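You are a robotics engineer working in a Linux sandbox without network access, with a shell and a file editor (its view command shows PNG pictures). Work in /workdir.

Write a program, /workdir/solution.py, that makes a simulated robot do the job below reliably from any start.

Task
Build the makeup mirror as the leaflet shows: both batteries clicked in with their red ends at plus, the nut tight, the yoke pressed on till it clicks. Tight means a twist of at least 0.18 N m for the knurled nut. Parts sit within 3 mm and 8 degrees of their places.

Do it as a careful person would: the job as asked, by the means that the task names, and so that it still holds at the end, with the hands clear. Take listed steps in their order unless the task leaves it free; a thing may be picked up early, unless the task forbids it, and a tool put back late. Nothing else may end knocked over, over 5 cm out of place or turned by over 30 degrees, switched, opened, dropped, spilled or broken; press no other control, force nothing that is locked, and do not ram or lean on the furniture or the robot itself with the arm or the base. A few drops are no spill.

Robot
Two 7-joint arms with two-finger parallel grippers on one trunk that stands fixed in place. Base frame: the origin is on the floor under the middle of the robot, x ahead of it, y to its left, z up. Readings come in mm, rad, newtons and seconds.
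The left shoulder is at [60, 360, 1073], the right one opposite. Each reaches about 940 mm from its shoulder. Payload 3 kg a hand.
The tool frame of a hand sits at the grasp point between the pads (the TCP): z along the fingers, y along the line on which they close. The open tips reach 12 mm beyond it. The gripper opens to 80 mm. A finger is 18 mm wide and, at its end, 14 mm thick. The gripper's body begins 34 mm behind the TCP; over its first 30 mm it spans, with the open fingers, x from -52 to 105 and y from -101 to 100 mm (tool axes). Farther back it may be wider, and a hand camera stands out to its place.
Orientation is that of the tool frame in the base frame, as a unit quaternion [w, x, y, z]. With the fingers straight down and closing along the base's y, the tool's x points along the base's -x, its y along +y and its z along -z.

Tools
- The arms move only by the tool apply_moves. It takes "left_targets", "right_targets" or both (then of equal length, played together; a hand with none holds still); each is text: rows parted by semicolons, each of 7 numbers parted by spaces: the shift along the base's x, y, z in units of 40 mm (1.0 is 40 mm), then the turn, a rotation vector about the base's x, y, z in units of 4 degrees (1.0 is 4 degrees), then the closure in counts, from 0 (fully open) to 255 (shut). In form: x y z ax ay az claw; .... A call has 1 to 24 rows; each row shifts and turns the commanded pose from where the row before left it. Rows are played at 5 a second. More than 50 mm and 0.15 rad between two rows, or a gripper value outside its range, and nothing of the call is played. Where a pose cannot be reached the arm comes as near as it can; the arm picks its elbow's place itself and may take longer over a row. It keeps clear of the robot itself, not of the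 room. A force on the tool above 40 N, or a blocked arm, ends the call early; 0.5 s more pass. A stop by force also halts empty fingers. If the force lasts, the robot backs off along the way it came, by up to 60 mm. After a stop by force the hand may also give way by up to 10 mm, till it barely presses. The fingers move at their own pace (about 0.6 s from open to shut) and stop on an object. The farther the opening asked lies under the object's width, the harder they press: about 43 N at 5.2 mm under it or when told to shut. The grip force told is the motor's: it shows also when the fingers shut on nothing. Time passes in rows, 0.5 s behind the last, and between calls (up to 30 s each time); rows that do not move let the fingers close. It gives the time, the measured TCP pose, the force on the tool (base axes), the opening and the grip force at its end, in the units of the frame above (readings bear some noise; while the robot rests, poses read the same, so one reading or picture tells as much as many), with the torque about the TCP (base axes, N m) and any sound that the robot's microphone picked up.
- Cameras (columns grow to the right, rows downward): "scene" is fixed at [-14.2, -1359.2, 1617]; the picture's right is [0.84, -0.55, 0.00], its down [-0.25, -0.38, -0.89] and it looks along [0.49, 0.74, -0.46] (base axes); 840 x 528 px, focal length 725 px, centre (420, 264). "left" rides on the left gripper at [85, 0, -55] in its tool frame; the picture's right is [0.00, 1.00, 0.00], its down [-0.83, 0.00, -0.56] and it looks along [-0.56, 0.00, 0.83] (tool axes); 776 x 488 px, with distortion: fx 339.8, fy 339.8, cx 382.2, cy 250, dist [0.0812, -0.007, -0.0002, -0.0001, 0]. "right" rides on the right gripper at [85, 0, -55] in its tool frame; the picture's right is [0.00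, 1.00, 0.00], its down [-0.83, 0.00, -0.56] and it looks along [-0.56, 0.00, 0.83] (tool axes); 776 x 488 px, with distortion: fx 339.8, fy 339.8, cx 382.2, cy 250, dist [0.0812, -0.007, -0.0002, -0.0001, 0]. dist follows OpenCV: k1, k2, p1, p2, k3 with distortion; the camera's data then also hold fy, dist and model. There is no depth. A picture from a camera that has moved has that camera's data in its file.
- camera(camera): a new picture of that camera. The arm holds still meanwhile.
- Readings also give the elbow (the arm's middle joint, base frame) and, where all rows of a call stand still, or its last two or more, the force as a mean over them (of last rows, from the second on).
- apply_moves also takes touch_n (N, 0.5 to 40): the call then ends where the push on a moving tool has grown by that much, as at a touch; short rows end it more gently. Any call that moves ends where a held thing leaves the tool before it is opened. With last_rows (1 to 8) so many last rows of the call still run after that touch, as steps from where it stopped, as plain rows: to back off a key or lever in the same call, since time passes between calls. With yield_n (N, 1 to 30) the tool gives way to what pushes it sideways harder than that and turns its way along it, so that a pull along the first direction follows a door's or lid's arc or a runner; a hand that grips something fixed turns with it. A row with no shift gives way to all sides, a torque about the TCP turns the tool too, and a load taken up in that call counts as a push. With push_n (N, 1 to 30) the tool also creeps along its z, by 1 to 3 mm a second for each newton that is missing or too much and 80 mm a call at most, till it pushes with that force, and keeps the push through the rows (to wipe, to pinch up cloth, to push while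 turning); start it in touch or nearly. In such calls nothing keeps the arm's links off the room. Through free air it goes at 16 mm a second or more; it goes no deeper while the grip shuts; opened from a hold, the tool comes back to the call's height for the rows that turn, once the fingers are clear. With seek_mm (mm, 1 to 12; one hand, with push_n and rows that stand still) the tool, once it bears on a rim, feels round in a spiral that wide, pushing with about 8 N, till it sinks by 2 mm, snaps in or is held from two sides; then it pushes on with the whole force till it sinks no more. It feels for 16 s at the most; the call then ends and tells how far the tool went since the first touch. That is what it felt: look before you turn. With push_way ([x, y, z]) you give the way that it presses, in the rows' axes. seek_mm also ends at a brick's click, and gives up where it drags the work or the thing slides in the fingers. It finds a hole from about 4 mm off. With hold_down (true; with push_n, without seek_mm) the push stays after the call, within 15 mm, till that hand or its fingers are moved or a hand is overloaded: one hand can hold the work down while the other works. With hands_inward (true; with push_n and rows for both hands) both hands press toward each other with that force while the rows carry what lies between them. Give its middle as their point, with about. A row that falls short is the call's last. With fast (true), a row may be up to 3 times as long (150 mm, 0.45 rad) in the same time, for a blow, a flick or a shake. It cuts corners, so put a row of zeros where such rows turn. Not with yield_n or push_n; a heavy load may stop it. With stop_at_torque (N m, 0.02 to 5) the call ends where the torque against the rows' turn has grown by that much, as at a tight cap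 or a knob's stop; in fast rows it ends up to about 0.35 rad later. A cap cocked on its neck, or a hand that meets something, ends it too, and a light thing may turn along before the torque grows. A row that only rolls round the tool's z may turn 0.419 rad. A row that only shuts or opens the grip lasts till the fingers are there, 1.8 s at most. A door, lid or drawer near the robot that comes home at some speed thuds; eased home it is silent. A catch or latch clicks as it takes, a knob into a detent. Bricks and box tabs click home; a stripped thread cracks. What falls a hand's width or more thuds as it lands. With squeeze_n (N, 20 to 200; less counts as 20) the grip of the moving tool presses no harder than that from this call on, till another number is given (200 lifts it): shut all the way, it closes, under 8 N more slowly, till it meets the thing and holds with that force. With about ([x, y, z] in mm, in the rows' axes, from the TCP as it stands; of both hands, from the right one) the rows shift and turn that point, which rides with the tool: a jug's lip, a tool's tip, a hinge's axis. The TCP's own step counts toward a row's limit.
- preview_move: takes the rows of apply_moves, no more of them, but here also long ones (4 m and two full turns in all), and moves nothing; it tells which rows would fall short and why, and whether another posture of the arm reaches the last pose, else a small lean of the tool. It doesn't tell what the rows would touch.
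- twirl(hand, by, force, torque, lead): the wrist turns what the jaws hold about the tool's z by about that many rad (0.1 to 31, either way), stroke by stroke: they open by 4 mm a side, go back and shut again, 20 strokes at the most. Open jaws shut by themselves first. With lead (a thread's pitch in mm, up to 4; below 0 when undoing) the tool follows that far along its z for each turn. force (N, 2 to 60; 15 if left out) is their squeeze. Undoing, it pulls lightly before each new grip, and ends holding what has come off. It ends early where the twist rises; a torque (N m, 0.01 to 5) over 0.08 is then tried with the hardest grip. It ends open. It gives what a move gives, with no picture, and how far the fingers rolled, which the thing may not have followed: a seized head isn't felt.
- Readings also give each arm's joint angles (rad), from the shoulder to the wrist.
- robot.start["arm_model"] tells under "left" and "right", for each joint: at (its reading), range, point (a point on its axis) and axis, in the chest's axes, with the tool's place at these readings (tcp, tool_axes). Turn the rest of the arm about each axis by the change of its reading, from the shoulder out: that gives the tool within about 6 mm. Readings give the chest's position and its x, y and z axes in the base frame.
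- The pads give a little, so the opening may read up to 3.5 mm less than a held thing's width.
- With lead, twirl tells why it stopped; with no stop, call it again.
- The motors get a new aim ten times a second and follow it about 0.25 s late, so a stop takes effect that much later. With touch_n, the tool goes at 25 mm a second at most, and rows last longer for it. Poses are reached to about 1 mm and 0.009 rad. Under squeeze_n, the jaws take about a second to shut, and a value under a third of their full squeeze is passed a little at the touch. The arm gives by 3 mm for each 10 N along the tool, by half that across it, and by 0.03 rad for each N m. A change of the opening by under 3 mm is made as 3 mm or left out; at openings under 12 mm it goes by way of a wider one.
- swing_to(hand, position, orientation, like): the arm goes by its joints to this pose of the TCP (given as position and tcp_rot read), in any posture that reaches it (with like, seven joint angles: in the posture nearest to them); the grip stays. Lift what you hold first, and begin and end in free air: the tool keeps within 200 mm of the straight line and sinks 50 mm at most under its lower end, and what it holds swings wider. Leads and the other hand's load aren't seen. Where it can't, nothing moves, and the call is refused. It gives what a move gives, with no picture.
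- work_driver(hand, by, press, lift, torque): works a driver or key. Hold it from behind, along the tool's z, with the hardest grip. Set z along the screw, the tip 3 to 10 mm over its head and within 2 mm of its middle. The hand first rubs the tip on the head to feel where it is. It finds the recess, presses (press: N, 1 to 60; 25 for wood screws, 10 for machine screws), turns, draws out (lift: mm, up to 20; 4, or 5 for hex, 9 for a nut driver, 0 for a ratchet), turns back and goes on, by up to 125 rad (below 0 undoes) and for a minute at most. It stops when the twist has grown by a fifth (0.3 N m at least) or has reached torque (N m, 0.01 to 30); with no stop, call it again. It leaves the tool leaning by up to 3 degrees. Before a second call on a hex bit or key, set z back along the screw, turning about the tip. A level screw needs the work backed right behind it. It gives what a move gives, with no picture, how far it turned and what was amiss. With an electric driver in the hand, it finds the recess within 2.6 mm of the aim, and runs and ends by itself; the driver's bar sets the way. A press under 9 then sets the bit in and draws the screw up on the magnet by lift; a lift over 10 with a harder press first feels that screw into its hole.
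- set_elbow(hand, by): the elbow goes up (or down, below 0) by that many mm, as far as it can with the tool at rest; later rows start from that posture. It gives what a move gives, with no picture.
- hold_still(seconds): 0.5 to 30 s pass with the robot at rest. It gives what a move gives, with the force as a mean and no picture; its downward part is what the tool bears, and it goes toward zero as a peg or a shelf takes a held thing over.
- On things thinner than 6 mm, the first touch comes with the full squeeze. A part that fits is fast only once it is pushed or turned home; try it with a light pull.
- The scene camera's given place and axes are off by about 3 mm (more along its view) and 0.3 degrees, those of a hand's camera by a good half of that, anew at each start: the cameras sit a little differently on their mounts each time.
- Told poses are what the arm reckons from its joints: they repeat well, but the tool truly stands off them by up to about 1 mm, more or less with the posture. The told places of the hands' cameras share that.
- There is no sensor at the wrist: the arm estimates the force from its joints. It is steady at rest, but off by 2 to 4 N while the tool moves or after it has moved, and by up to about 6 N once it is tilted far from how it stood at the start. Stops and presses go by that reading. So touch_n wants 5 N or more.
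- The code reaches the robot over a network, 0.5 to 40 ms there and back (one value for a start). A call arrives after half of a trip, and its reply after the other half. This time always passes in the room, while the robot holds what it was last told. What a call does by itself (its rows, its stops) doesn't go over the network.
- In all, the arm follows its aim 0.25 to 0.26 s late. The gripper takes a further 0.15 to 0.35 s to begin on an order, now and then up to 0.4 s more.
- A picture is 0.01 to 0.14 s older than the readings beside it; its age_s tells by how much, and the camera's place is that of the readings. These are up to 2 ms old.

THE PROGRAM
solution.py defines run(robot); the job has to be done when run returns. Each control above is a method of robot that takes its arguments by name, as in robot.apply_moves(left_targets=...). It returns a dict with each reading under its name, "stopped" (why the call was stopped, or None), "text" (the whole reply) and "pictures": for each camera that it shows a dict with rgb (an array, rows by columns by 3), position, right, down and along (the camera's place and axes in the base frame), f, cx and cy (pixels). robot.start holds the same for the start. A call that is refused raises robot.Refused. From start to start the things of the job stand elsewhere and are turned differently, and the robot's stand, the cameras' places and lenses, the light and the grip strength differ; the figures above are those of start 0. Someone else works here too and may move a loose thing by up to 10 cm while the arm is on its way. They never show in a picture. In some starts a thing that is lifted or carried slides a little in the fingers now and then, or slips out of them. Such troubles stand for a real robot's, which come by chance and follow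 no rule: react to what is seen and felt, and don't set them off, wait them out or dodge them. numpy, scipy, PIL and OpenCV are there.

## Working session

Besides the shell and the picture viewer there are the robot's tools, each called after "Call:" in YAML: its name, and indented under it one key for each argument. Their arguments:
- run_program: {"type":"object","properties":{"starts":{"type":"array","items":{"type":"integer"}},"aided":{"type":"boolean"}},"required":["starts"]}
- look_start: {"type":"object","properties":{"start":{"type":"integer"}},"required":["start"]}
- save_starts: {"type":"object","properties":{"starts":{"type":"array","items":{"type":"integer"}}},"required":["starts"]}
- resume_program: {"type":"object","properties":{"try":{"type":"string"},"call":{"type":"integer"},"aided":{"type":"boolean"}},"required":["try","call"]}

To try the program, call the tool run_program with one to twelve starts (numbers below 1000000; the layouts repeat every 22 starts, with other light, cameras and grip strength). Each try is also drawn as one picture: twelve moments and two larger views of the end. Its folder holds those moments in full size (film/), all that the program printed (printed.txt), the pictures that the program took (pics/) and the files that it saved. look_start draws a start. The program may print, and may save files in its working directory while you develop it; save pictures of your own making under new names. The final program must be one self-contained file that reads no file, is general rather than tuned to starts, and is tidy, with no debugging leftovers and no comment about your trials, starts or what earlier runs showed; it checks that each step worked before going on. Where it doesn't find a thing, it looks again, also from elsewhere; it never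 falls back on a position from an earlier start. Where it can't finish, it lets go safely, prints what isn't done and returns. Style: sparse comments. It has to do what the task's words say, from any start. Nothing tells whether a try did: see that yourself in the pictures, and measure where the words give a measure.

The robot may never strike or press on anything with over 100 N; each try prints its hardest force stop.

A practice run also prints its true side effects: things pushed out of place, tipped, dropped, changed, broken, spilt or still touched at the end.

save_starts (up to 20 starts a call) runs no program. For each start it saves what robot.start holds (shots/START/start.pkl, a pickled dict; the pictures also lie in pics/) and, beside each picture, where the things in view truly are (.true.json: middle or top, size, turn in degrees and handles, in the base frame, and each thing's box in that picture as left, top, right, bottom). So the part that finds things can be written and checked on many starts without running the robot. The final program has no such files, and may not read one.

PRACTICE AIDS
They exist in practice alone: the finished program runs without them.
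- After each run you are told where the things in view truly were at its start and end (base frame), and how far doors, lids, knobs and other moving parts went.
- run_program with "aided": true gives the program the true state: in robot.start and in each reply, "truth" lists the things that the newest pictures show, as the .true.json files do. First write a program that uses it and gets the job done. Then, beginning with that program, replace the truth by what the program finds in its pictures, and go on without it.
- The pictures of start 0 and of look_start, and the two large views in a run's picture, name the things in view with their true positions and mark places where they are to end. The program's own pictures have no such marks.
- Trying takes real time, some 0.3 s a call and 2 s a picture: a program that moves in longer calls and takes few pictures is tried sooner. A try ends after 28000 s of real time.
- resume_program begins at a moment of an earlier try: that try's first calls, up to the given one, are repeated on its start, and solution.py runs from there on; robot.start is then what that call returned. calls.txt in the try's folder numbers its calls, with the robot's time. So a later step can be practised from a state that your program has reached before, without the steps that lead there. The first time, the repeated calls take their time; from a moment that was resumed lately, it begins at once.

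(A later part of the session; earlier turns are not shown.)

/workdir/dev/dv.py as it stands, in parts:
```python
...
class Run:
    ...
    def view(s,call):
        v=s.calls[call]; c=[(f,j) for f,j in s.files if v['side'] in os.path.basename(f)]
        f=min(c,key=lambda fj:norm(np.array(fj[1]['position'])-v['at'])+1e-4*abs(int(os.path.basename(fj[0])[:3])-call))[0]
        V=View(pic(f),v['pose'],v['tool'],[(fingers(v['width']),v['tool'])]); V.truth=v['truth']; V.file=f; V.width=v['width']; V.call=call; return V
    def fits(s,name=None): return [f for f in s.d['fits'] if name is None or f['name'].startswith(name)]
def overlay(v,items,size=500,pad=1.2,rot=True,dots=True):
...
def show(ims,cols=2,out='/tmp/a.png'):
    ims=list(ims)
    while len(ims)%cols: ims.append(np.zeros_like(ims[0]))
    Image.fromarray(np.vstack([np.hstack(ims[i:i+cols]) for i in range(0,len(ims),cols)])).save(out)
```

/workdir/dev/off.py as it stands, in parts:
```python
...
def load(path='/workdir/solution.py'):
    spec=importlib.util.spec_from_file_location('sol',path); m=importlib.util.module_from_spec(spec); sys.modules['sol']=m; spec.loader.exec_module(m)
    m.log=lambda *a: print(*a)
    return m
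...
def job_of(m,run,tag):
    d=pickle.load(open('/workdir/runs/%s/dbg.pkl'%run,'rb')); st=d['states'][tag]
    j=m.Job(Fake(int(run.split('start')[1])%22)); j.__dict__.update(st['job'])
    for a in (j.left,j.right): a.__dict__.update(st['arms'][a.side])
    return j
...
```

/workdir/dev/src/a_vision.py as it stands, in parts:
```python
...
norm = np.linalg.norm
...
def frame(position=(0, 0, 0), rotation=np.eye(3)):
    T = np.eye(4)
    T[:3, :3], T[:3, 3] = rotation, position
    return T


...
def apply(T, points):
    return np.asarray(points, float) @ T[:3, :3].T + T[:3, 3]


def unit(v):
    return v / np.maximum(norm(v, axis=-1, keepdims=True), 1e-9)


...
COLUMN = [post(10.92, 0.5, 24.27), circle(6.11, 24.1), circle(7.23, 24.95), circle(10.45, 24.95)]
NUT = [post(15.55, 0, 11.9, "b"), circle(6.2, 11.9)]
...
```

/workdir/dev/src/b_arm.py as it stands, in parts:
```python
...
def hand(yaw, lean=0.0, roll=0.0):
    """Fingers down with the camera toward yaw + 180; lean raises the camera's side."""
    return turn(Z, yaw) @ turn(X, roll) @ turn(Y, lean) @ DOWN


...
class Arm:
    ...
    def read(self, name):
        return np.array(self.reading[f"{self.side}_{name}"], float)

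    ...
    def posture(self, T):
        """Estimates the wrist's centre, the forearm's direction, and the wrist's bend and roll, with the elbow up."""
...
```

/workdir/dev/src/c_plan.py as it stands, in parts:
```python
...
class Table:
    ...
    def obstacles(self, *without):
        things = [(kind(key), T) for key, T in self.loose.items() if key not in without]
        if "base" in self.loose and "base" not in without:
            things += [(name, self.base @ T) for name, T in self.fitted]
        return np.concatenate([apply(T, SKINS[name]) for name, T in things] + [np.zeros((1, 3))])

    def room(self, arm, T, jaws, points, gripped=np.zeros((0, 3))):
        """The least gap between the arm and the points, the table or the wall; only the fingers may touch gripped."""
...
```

```bash
cd /workdir; grep -h -E "DROPPED|note |TROUBLE" runs/027_start{12,14,18,20,21}/log.txt | grep -v "^\[[0-9]\]" | cut -c1-120 | awk '!s[substr($0,index($0,"]"),40)]++' | head -70; cat > /tmp/v.py <<'E'
exec(open('/workdir/dev/dv.py').read())
ims=[]
R=Run('027_start11')
for c in (193,198,211,215,220,241):
    v=R.view(c); f=[f for f in R.fits('nut') if f['call']==c][0]
    ims.append(overlay(v,[(NUT,f['T'])],size=400,pad=1.7,dots=False))
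show(ims,3)
E
python3 /tmp/v.py
```

```text
[21] DROPPED battery (679.3 -12.4 905.3)
[21] TROUBLE the first battery dropped on purpose
[31] note battery 2 (677.4 -10.9 746.5) 106.1 err (0.4 -0.9 -0.5) yaw 0.1
[56] note battery 1 (700.9 -217.2 768.2) -177.5 err (1.9 -0.2 1.2) yaw -0.5
[56] TROUBLE the second battery the battery cannot be gripped where it is
[65] note battery 2 (677.4 -10.9 746.6) 106.1 err (0.4 -0.9 -0.4) yaw 0.1
[74] note battery 2 (677.4 -11.0 746.1) 106.1 err (0.4 -1.0 -0.9) yaw 0.1
[92] note battery 2 (677.7 -10.9 746.4) 106.1 err (0.7 -0.9 -0.6) yaw 0.1
[101] note battery 2 (677.4 -10.8 746.6) 106.2 err (0.4 -0.8 -0.4) yaw 0.2
[110] note battery 2 (677.4 -11.1 746.8) 106.1 err (0.4 -1.1 -0.2) yaw 0.1
[119] note battery 2 (677.6 -11.0 746.5) 106.1 err (0.6 -1.0 -0.5) yaw 0.1
[21] DROPPED battery (694.6 54.4 905.8)
[31] note battery 2 (599.0 207.5 747.0) -145.8 err (-2.0 0.5 0.0) yaw 0.2
[56] note battery 1 (771.1 -239.8 768.3) -179.5 err (-0.9 0.2 1.3) yaw -0.5
[82] note battery 2 (768.5 -294.2 767.7) 179.4 err (-1.5 0.8 0.7) yaw 0.4
[94] DROPPED cover (725.9 -322.6 930.4)
[94] TROUBLE the cover dropped on purpose
[104] note cover (716.3 -324.9 757.9) -140.8 err (-1.9 -0.3 0.6)
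[128] note cover (768.5 -266.6 755.8) 179.9 err (-2.4 1.6 0.3)
[136] TROUBLE the column stopped in row 5 (right hand): the held thing left the tool; the commanded pose is now the meas
[146] note column (783.1 -86.9 740.5) -0.0 err (-1.9 0.1 1.0)
[158] DROPPED column (784.0 -86.9 828.1)
[158] TROUBLE the column dropped on purpose
[168] note column (782.9 -86.9 740.3) -0.0 err (-2.1 0.1 0.8)
[187] note column (769.2 -267.1 794.1) 179.8 err (-0.6 -0.1 -0.4)
[199] DROPPED nut (560.3 210.5 901.4)
[199] TROUBLE the nut dropped on purpose
[209] note nut (557.8 209.4 739.9) -0.0 err (-2.2 0.4 -0.1)
[219] TROUBLE the nut stopped in row 6 (right hand): the held thing left the tool; the commanded pose is now the measure
[229] note nut (557.9 208.9 739.9) -0.0 err (-2.1 -0.1 -0.1)
[248] note nut (769.1 -267.9 829.6) 179.9 err (-0.9 0.1 -0.4)
[323] DROPPED yoke (632.8 -471.1 905.0)
[323] TROUBLE the yoke dropped on purpose
[333] note yoke (669.2 -447.6 750.7) 122.0 err (-2.2 0.5 -0.3) yaw -0.0
[333] TROUBLE the yoke the yoke cannot be gripped where it is
[342] note yoke (669.5 -447.7 750.6) 122.0 err (-1.9 0.4 -0.4) yaw -0.0
[351] note yoke (669.5 -447.8 751.0) 121.9 err (-1.9 0.3 0.0) yaw -0.1
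[360] note yoke (669.4 -447.7 751.0) 121.9 err (-2.0 0.3 -0.1) yaw -0.1
[369] note yoke (669.2 -447.6 751.0) 121.9 err (-2.1 0.5 0.0) yaw -0.1
[378] note yoke (669.3 -447.6 750.8) 121.9 err (-2.1 0.4 -0.2) yaw -0.1
[387] note yoke (669.3 -447.5 750.8) 121.9 err (-2.1 0.6 -0.2) yaw -0.1
[21] DROPPED battery (739.2 -276.2 874.3)
[31] note battery 1 (739.0 -275.2 769.2) -120.5 err (-0.0 0.8 -1.8) yaw 0.5
[39] note battery 1 (737.5 -274.6 768.3) -120.8 err (-0.5 1.4 -0.7) yaw 0.2
[64] note battery 2 (695.2 -246.3 767.6) -120.6 err (3.2 1.7 0.6) yaw -0.6
[76] DROPPED cover (692.8 3.9 859.3)
[86] note cover (688.1 -3.3 743.9) -0.8 err (-0.4 0.3 -1.7)
[109] note cover (717.1 -260.8 756.1) -121.5 err (1.3 1.0 0.6)
[121] DROPPED column (643.8 5.0 904.7)
[131] note column (620.5 19.5 748.8) -30.7 err (-0.2 -0.1 -2.3)
[141] TROUBLE the column row 9 steps farther than a row can; nothing moved
[145] TROUBLE the column row 8 steps farther than a row can; nothing moved
[161] TROUBLE the column row 7 steps farther than a row can; nothing moved
[21] DROPPED battery (724.2 -137.2 905.1)
[31] note battery 1 (648.4 32.1 760.3) 68.1 err (-0.6 0.1 5.3) yaw 0.1
[58] TROUBLE the first battery the base is not where it was
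[67] note base (703.0 -136.4 739.9) -4.8 err (-0.2 0.6 0.4) yaw 67.2
[94] note battery 2 (868.7 -162.8 745.9) -110.5 err (-0.3 0.2 -1.1) yaw 0.5
[97] TROUBLE the first battery the battery is not where it was
[106] note battery 1 (670.2 -129.5 763.2) -72.7 err (1.2 -0.5 -3.8) yaw -0.7
[113] TROUBLE the first battery stopped in row 6 (right hand): the arm was blocked (forearm on something outside); the c
[123] note battery 2 (870.3 -163.4 745.6) -110.4 err (0.3 0.6 -1.4) yaw 0.6
[132] note battery 1 (667.6 -128.5 770.9) -70.8 err (-1.4 0.5 3.9) yaw 1.2
[144] note battery 1 (667.9 -128.2 769.0) -71.5 err (-2.1 0.8 2.0) yaw 0.5
[153] note battery 2 (870.0 -163.1 745.7) -110.3 err (0.0 0.9 -1.3) yaw 0.7
[162] note battery 2 (870.1 -162.8 746.5) -110.3 err (0.1 1.2 -0.5) yaw 0.7
[171] note battery 2 (870.1 -163.4 746.3) -110.2 err (0.1 0.6 -0.7) yaw 0.8
[180] note battery 2 (870.0 -163.5 746.3) -110.0 err (-0.0 0.5 -0.7) yaw 1.0
[189] note battery 2 (869.8 -163.6 746.3) -110.3 err (-0.2 0.4 -0.7) yaw 0.7
[198] note battery 2 (870.2 -163.0 746.1) -110.3 err (0.2 1.0 -0.9) yaw 0.7
```

View /tmp/a.png

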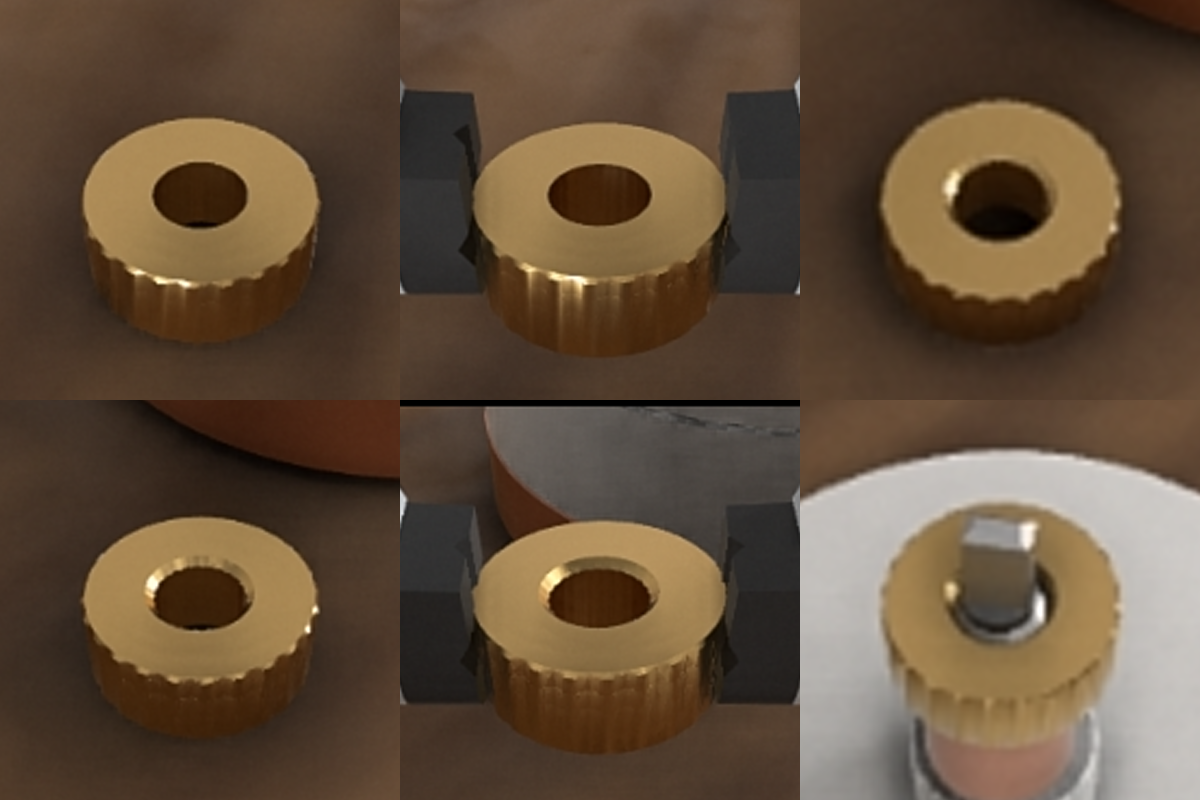

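```bash
cd /workdir; cat > /tmp/v.py <<'E'
exec(open('/workdir/dev/dv.py').read())
ims=[]
R=Run('027_start18')
fs=R.fits('column'); print([(f['call'],round(f['share'],2)) for f in fs])
for f in fs[:6]:
    v=R.view(f['call']); print([(t['centre'],t['yaw'],t['tilt']) for t in v.truth if t['name']=='column'],np.dot(f['T'][:3,2],unit(v.eye-f['T'][:3,3])))
    ims.append(overlay(v,[(COLUMN,f['T'])],size=400,pad=1.7,dots=False))
show(ims,3)
E
python3 /tmp/v.py; dev/lg 027_start18 'DROPPED column' 200 | grep -v ' way ' | sed -n 10,45p; dev/lg 027_start20 'DROPPED batt' 220 | grep -v ' way ' | sed -n '/^\[106\]/,/^\[115\]/p'
```

```text
[(111, np.float64(0.75)), (113, np.float64(0.75)), (118, np.float64(0.8)), (131, np.float64(0.54)), (133, np.float64(0.47)), (135, np.float64(0.55)), (140, np.float64(0.52)), (144, np.float64(0.52)), (148, np.float64(0.53)), (152, np.float64(0.54)), (156, np.float64(0.54)), (160, np.float64(0.54)), (164, np.float64(0.55)), (168, np.float64(0.57)), (170, np.float64(0.52)), (176, np.float64(0.38))]
[([622.0, 82.0, 752.0], 12.0, 0)] 0.8715272890486104
[([622.0, 82.0, 752.0], 12.0, 0)] 0.7679055262049133
[([623.0, 82.0, 778.0], 12.0, 0)] 0.6804856901846263
[([610.0, 26.0, 751.0], 59.0, 90)] 0.5539463513994124
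[([610.0, 26.0, 751.0], 59.0, 90)] 0.2433809095228445
[([610.0, 26.0, 751.0], 59.0, 90)] 0.33654301143015497
[129] sightings column 0.31 (620.0 17.2 763.0) z0.0 0.19 (613.9 10.1 750.7) z-0.0 0.15 (610.8 22.3 740.1) z1.0 0.13 (592.6 18.3 750.9) z-0.0 0.12 (613.6 29.0 740.1) z1.0
[130]   mv r t248 18 (579.2 37.4 900.8) y-25 e (-0.1 -0.0 -0.5) 0.4 F (0.4 0.9 0.7) Tz 0.02 w80.0  
[131] look r column (610 26 751) y59 t90
[131] confirm 0.30 0.54
[131] note column (620.5 19.5 748.8) -30.7 err (-0.2 -0.1 -2.3)
[131] plan right column 16.3 yaw -31 tilt 35
[132]   mv r t251 12 (617.3 22.3 825.2) y-31 e (0.5 0.6 -0.1) 0.2 F (0.7 -1.6 2.7) Tz 0.04 w80.0  
[133] look r column (610 26 751) y59 t90
[133] measure 0.47 column (620.5 20.5 749.1) -29.9 err (-0.4 0.7 -2.0)
[134]   mv r t253 5 (616.4 22.4 777.6) y-30 e (-0.4 -0.2 0.3) 0.3 F (-1.4 -2.4 1.9) Tz -0.15 w80.0  
[135] look r column (610 26 751) y59 t90
[135] measure 0.55 column (619.6 20.3 750.1) -31.3 err (-1.0 0.8 -0.9)
[136]   mv r t254 2 (616.4 22.4 777.6) y-30 e (0.0 0.0 0.0) 0.0 F (-1.5 -2.4 1.8) Tz -0.15 w50.0  
[137]   mv r t256 7 (616.3 22.5 755.4) y-31 e (0.3 -0.0 0.1) 0.3 F (-0.1 -2.7 2.6) Tz -0.03 w50.0 touch_n=10 
[138]   mv r t258 2 (616.2 22.5 755.3) y-31 e (-0.1 0.0 -0.1) 0.0 F (0.0 -2.7 2.6) Tz -0.03 w21.0  
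[139]   mv r t259 5 (616.3 22.3 780.3) y-31 e (0.1 -0.2 0.0) 0.0 F (0.0 -1.7 0.0) Tz -0.06 w21.0  
[140] look r column (611 26 776) y59 t90
[140] hold column 0.52 0.47 (0.3 0.1 -0.5 0.2 -1.9 -0.4) (-2.3 -0.0 0.2 0.6 -12.1 -0.7)
[140] held column (598.8 33.6 775.2) -32.1 err (-1.5 1.1 -0.3)
[141] TROUBLE the column row 9 steps farther than a row can; nothing moved
[143]   mv r t262 1 (616.4 22.6 789.6) y-31 e (0.1 0.2 -0.7) 0.0 F (-0.6 -1.1 0.8) Tz -0.09 w21.0  
[144] look r column (611 26 785) y59 t90
[144] hold column 0.52 0.46 (0.3 0.1 -0.5 0.1 -2.0 -0.3) (-15.3 0.4 12.3 0.8 -12.1 -1.9)
[144] held column (598.5 33.8 784.5) -33.4 err (-1.8 1.3 0.0)
[145] TROUBLE the column row 8 steps farther than a row can; nothing moved
[147]   mv r t266 1 (615.9 22.5 799.8) y-31 e (-0.6 0.0 -0.2) 0.0 F (-0.1 -2.0 1.7) Tz -0.09 w21.0  
[148] look r column (610 26 795) y59 t90
[148] hold column 0.53 0.46 (0.3 0.1 -0.6 0.2 -2.0 -0.5) (-16.6 0.3 13.5 0.4 -12.0 -1.1)
[148] held column (598.3 33.6 794.7) -31.7 err (-1.0 1.2 0.2)
[149] TROUBLE the column row 8 steps farther than a row can; nothing moved
[151]   mv r t269 1 (615.8 22.5 809.9) y-31 e (-0.3 0.2 -0.4) 0.1 F (0.6 -2.1 0.6) Tz 0.05 w21.0  
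[152] look r column (610 26 805) y59 t90
[152] hold column 0.54 0.46 (0.4 0.1 -0.6 0.1 -2.0 -0.4) (-15.5 0.4 12.4 0.9 -11.9 -1.9)
[152] held column (598.1 33.5 804.8) -31.3 err (-1.2 1.1 0.3)
[153] TROUBLE the column row 8 steps farther than a row can; nothing moved
[155]   mv r t272 1 (616.3 22.2 819.9) y-31 e (0.4 -0.3 0.0) 0.0 F (0.4 -1.0 1.2) Tz -0.06 w21.0  
[106] look r ..|battery (669 -129 767) y-72 t11
[106] confirm 0.63 0.63
[106] note battery 1 (670.2 -129.5 763.2) -72.7 err (1.2 -0.5 -3.8) yaw -0.7
[106] plan right battery 1 inf False
[106] plan right battery 2 20.0 yaw 160 tilt 30
[108]   mv r t197 33 (862.9 -159.2 826.3) y159 e (-0.2 1.5 -0.0) 0.4 F (1.1 2.8 2.7) Tz -0.16 w79.9  
[109] look r battery (869 -163 747) y-111 t151
[109] measure 0.78 battery 2 (869.3 -161.3 746.2) -110.7 err (0.3 1.7 -0.8) yaw 0.3
[110]   mv r t198 5 (863.8 -159.8 778.6) y159 e (0.1 -0.6 0.3) 0.3 F (0.7 0.0 2.1) Tz 0.01 w79.9  
[111] look r battery (869 -163 747) y-111 t151
[111] measure 0.76 battery 2 (870.3 -161.5 747.2) -111.0 err (1.3 1.5 0.2) yaw 0.0
[112]   mv r t200 2 (863.8 -159.8 778.7) y159 e (0.0 0.0 0.1) 0.6 F (0.4 1.3 2.1) Tz -0.07 w66.0  
[113]   mv r t202 7 (867.5 -159.2 772.5) y159 e (2.9 0.1 16.2) 1.1 F (-0.4 1.7 1.0) Tz -0.11 w66.0 touch_n=10 ['the right forearm leant on something, up to 25 N', 'stopped in row 6: the arm was blocked (forearm on someth
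[113] TROUBLE the first battery stopped in row 6: the arm was blocked (forearm on something outside); the commanded pose is now the measured one
[115]   mv r t204 2 (868.2 -159.7 772.7) y159 e (0.4 -0.2 0.2) 0.2 F (-0.1 2.4 1.0) Tz -0.15 w79.9  ['the right forearm leant on something, up to 12 N']
```

View /tmp/a.png

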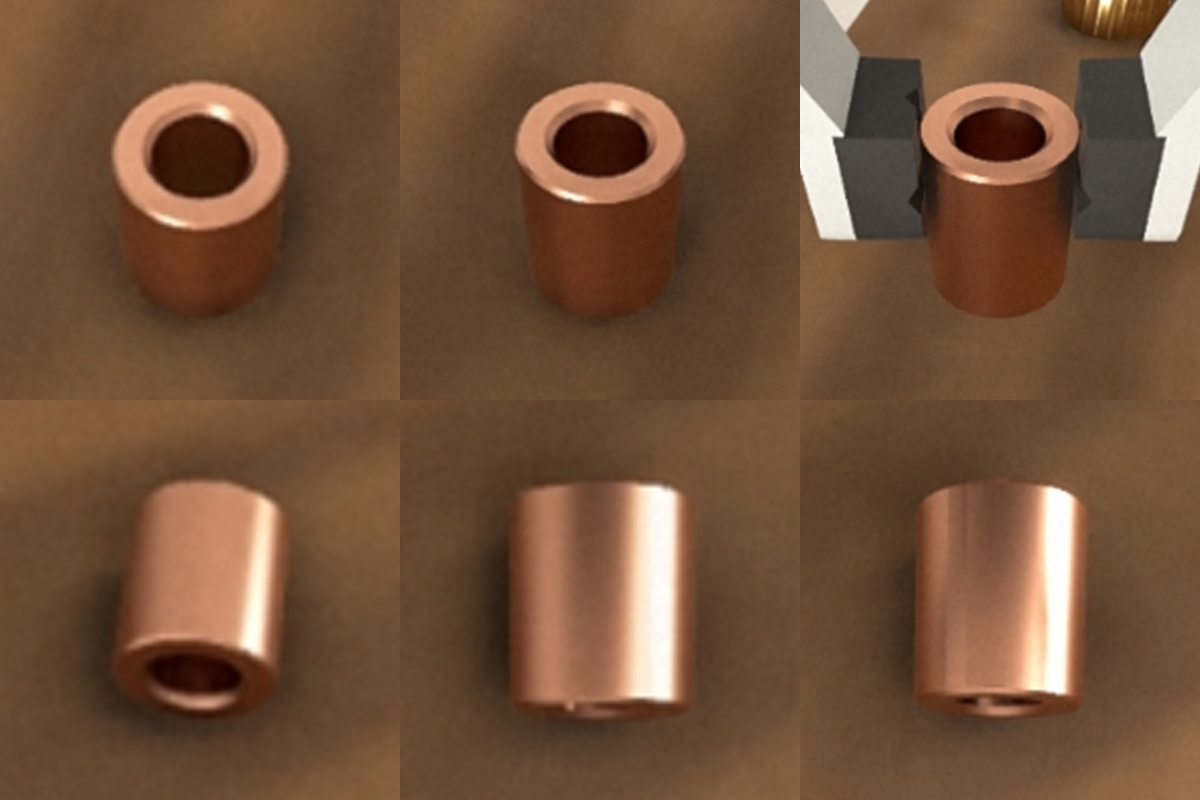

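```bash
cd /workdir; ls runs/027_start20; sed -n '112,116p' runs/027_start20/calls.txt | cut -c1-300; grep -l "leant on" runs/*/log.txt; cat > /tmp/v.py <<'E'
exec(open('/workdir/dev/dv.py').read())
j=off.job_of(m,'027_start20','gave up'); a=j.right
T=frame((867.5,-159.2,772.5),hand(159,30)); p=a.posture(T); print(p, a.shoulder)
rod=apply(j.base,(0,0,108)); print(rod, rod-p.wrist,norm(rod-p.wrist), j.room(a,T,[66],j.obstacles('battery 2')))
st=pickle.load(open('/workdir/shots/20/start.pkl','rb')); print(st['arm_model']['right'])
E
python3 /tmp/v.py
```

```text
calls.txt
dbg.pkl
film
film.png
log.txt
pics
printed.txt
solution.py
112 199.8 s apply_moves
113 201.5 s apply_moves
114 203.0 s hold_still
115 204.3 s apply_moves
116 205.9 s apply_moves
runs/027_start20/log.txt
Posture(wrist=array([ 711.47, -184.14,  932.58]), forearm=array([ 0.75,  0.2 , -0.63]), bend=30.620107302103225, roll=np.float64(-115.85014593919409)) [  59.73 -360.01 1073.  ]
[ 642.97 -137.43  848.34] [-68.51  46.71 -84.24] 118.19852024047276 0.9719009201455211
{'at': [0.09442, -0.00908, 0.07069, 2.18358, 0.00087, 0.96691, 0.16493], 'range': [[-2.86234, 2.86234], [-1.72788, 1.72788], [-2.86234, 2.86234], [0.10472, 3.03687], [-2.86234, 2.86234], [-0.57596, 3.12414], [-3.64774, 2.07694]], 'point': [[60.0, -360.0, 0.0], [60.0, -360.0, 0.0], [57.1, -360.3, 316.0], [138.5, -346.7, 316.7], [496.5, -287.1, 166.7], [496.5, -287.1, 166.7], [583.4, -272.7, 59.7]], 'axis': [[0.0, 0.0, 1.0], [-0.0944, 0.9955, 0.0], [-0.0091, -0.0009, 1.0], [-0.1645, 0.9864, -0.0006], [0.8121, 0.135, -0.5677], [-0.164, 0.9865, 0.0001], [0.0002, 0.0001, -1.0]], 'slides': [False, False, False, False, False, False, False], 'tcp': [583.4, -272.6, -40.3], 'tool_axes': [[-1.0, 0.0002, -0.0002], [0.0002, 1.0, 0.0001], [0.0002, 0.0001, -1.0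]]}
```

View /workdir/runs/027_start20/film.png

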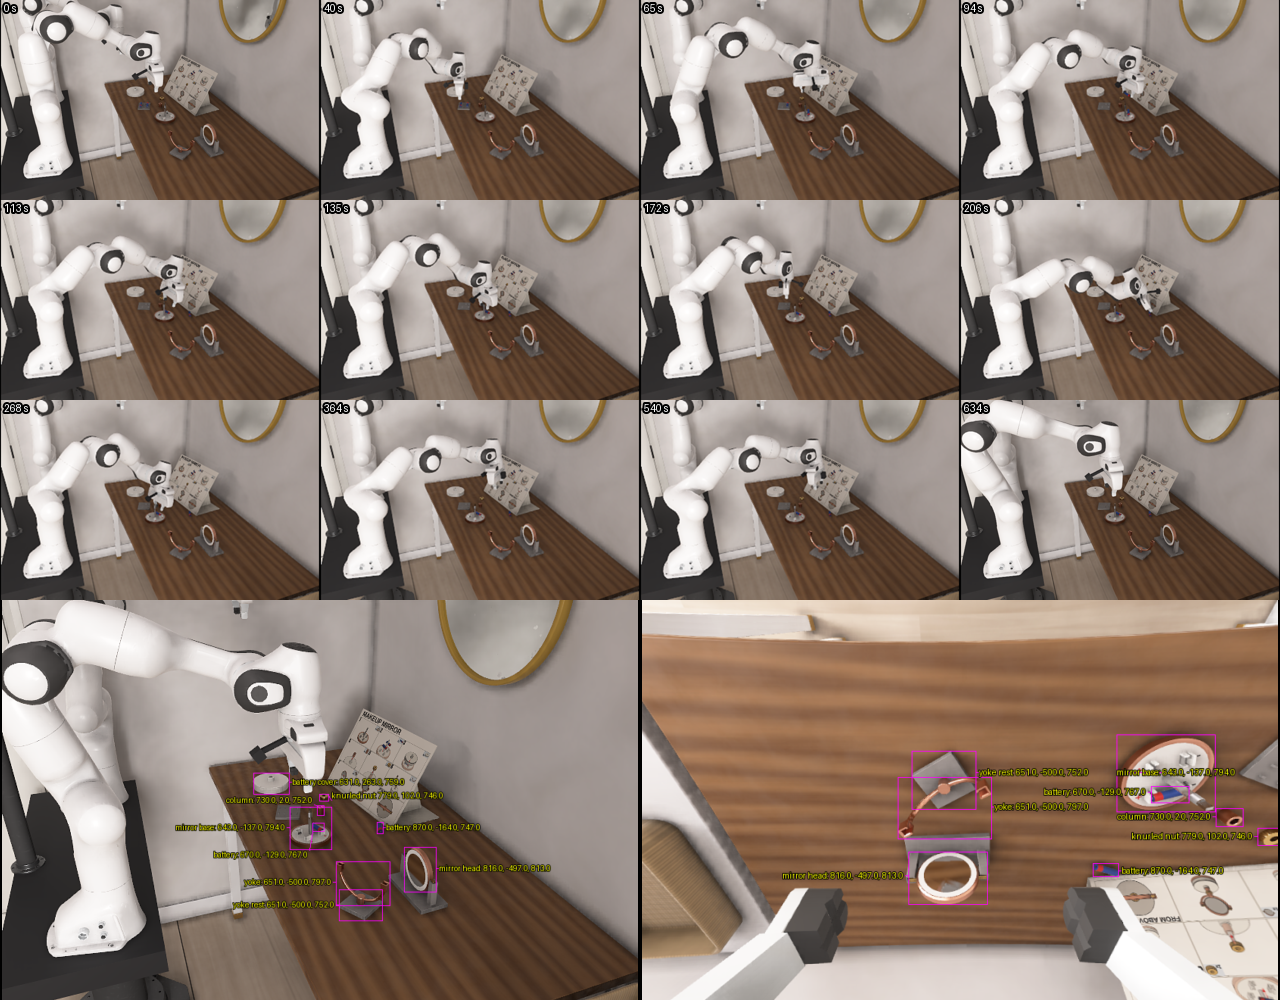

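```bash
cd /workdir; ls; ls dev dev/src; wc -l dev/src/*; cat dev/mk
```

```text
dev
pics
runs
shots
solution.py
start0
dev:
build.py
dv.py
ed.py
geo.py
layouts.py
lg
lib0.py
lib1.py
mk
mont.py
off.py
refine.py
sm
src
src_v1
src_v2
views.py
vis0.py
vis1.py

dev/src:
a2_parts.py
a_vision.py
b_arm.py
c_plan.py
d_job.py
x1.py
x2.py
z_debug.py
  104 dev/src/a2_parts.py
  427 dev/src/a_vision.py
  176 dev/src/b_arm.py
  182 dev/src/c_plan.py
  720 dev/src/d_job.py
    9 dev/src/x1.py
    9 dev/src/x2.py
   56 dev/src/z_debug.py
 1683 total
#!/bin/bash
cd /workdir; python3 dev/build.py a_vision a2_parts b_arm c_plan d_job ${1:-x1}
```

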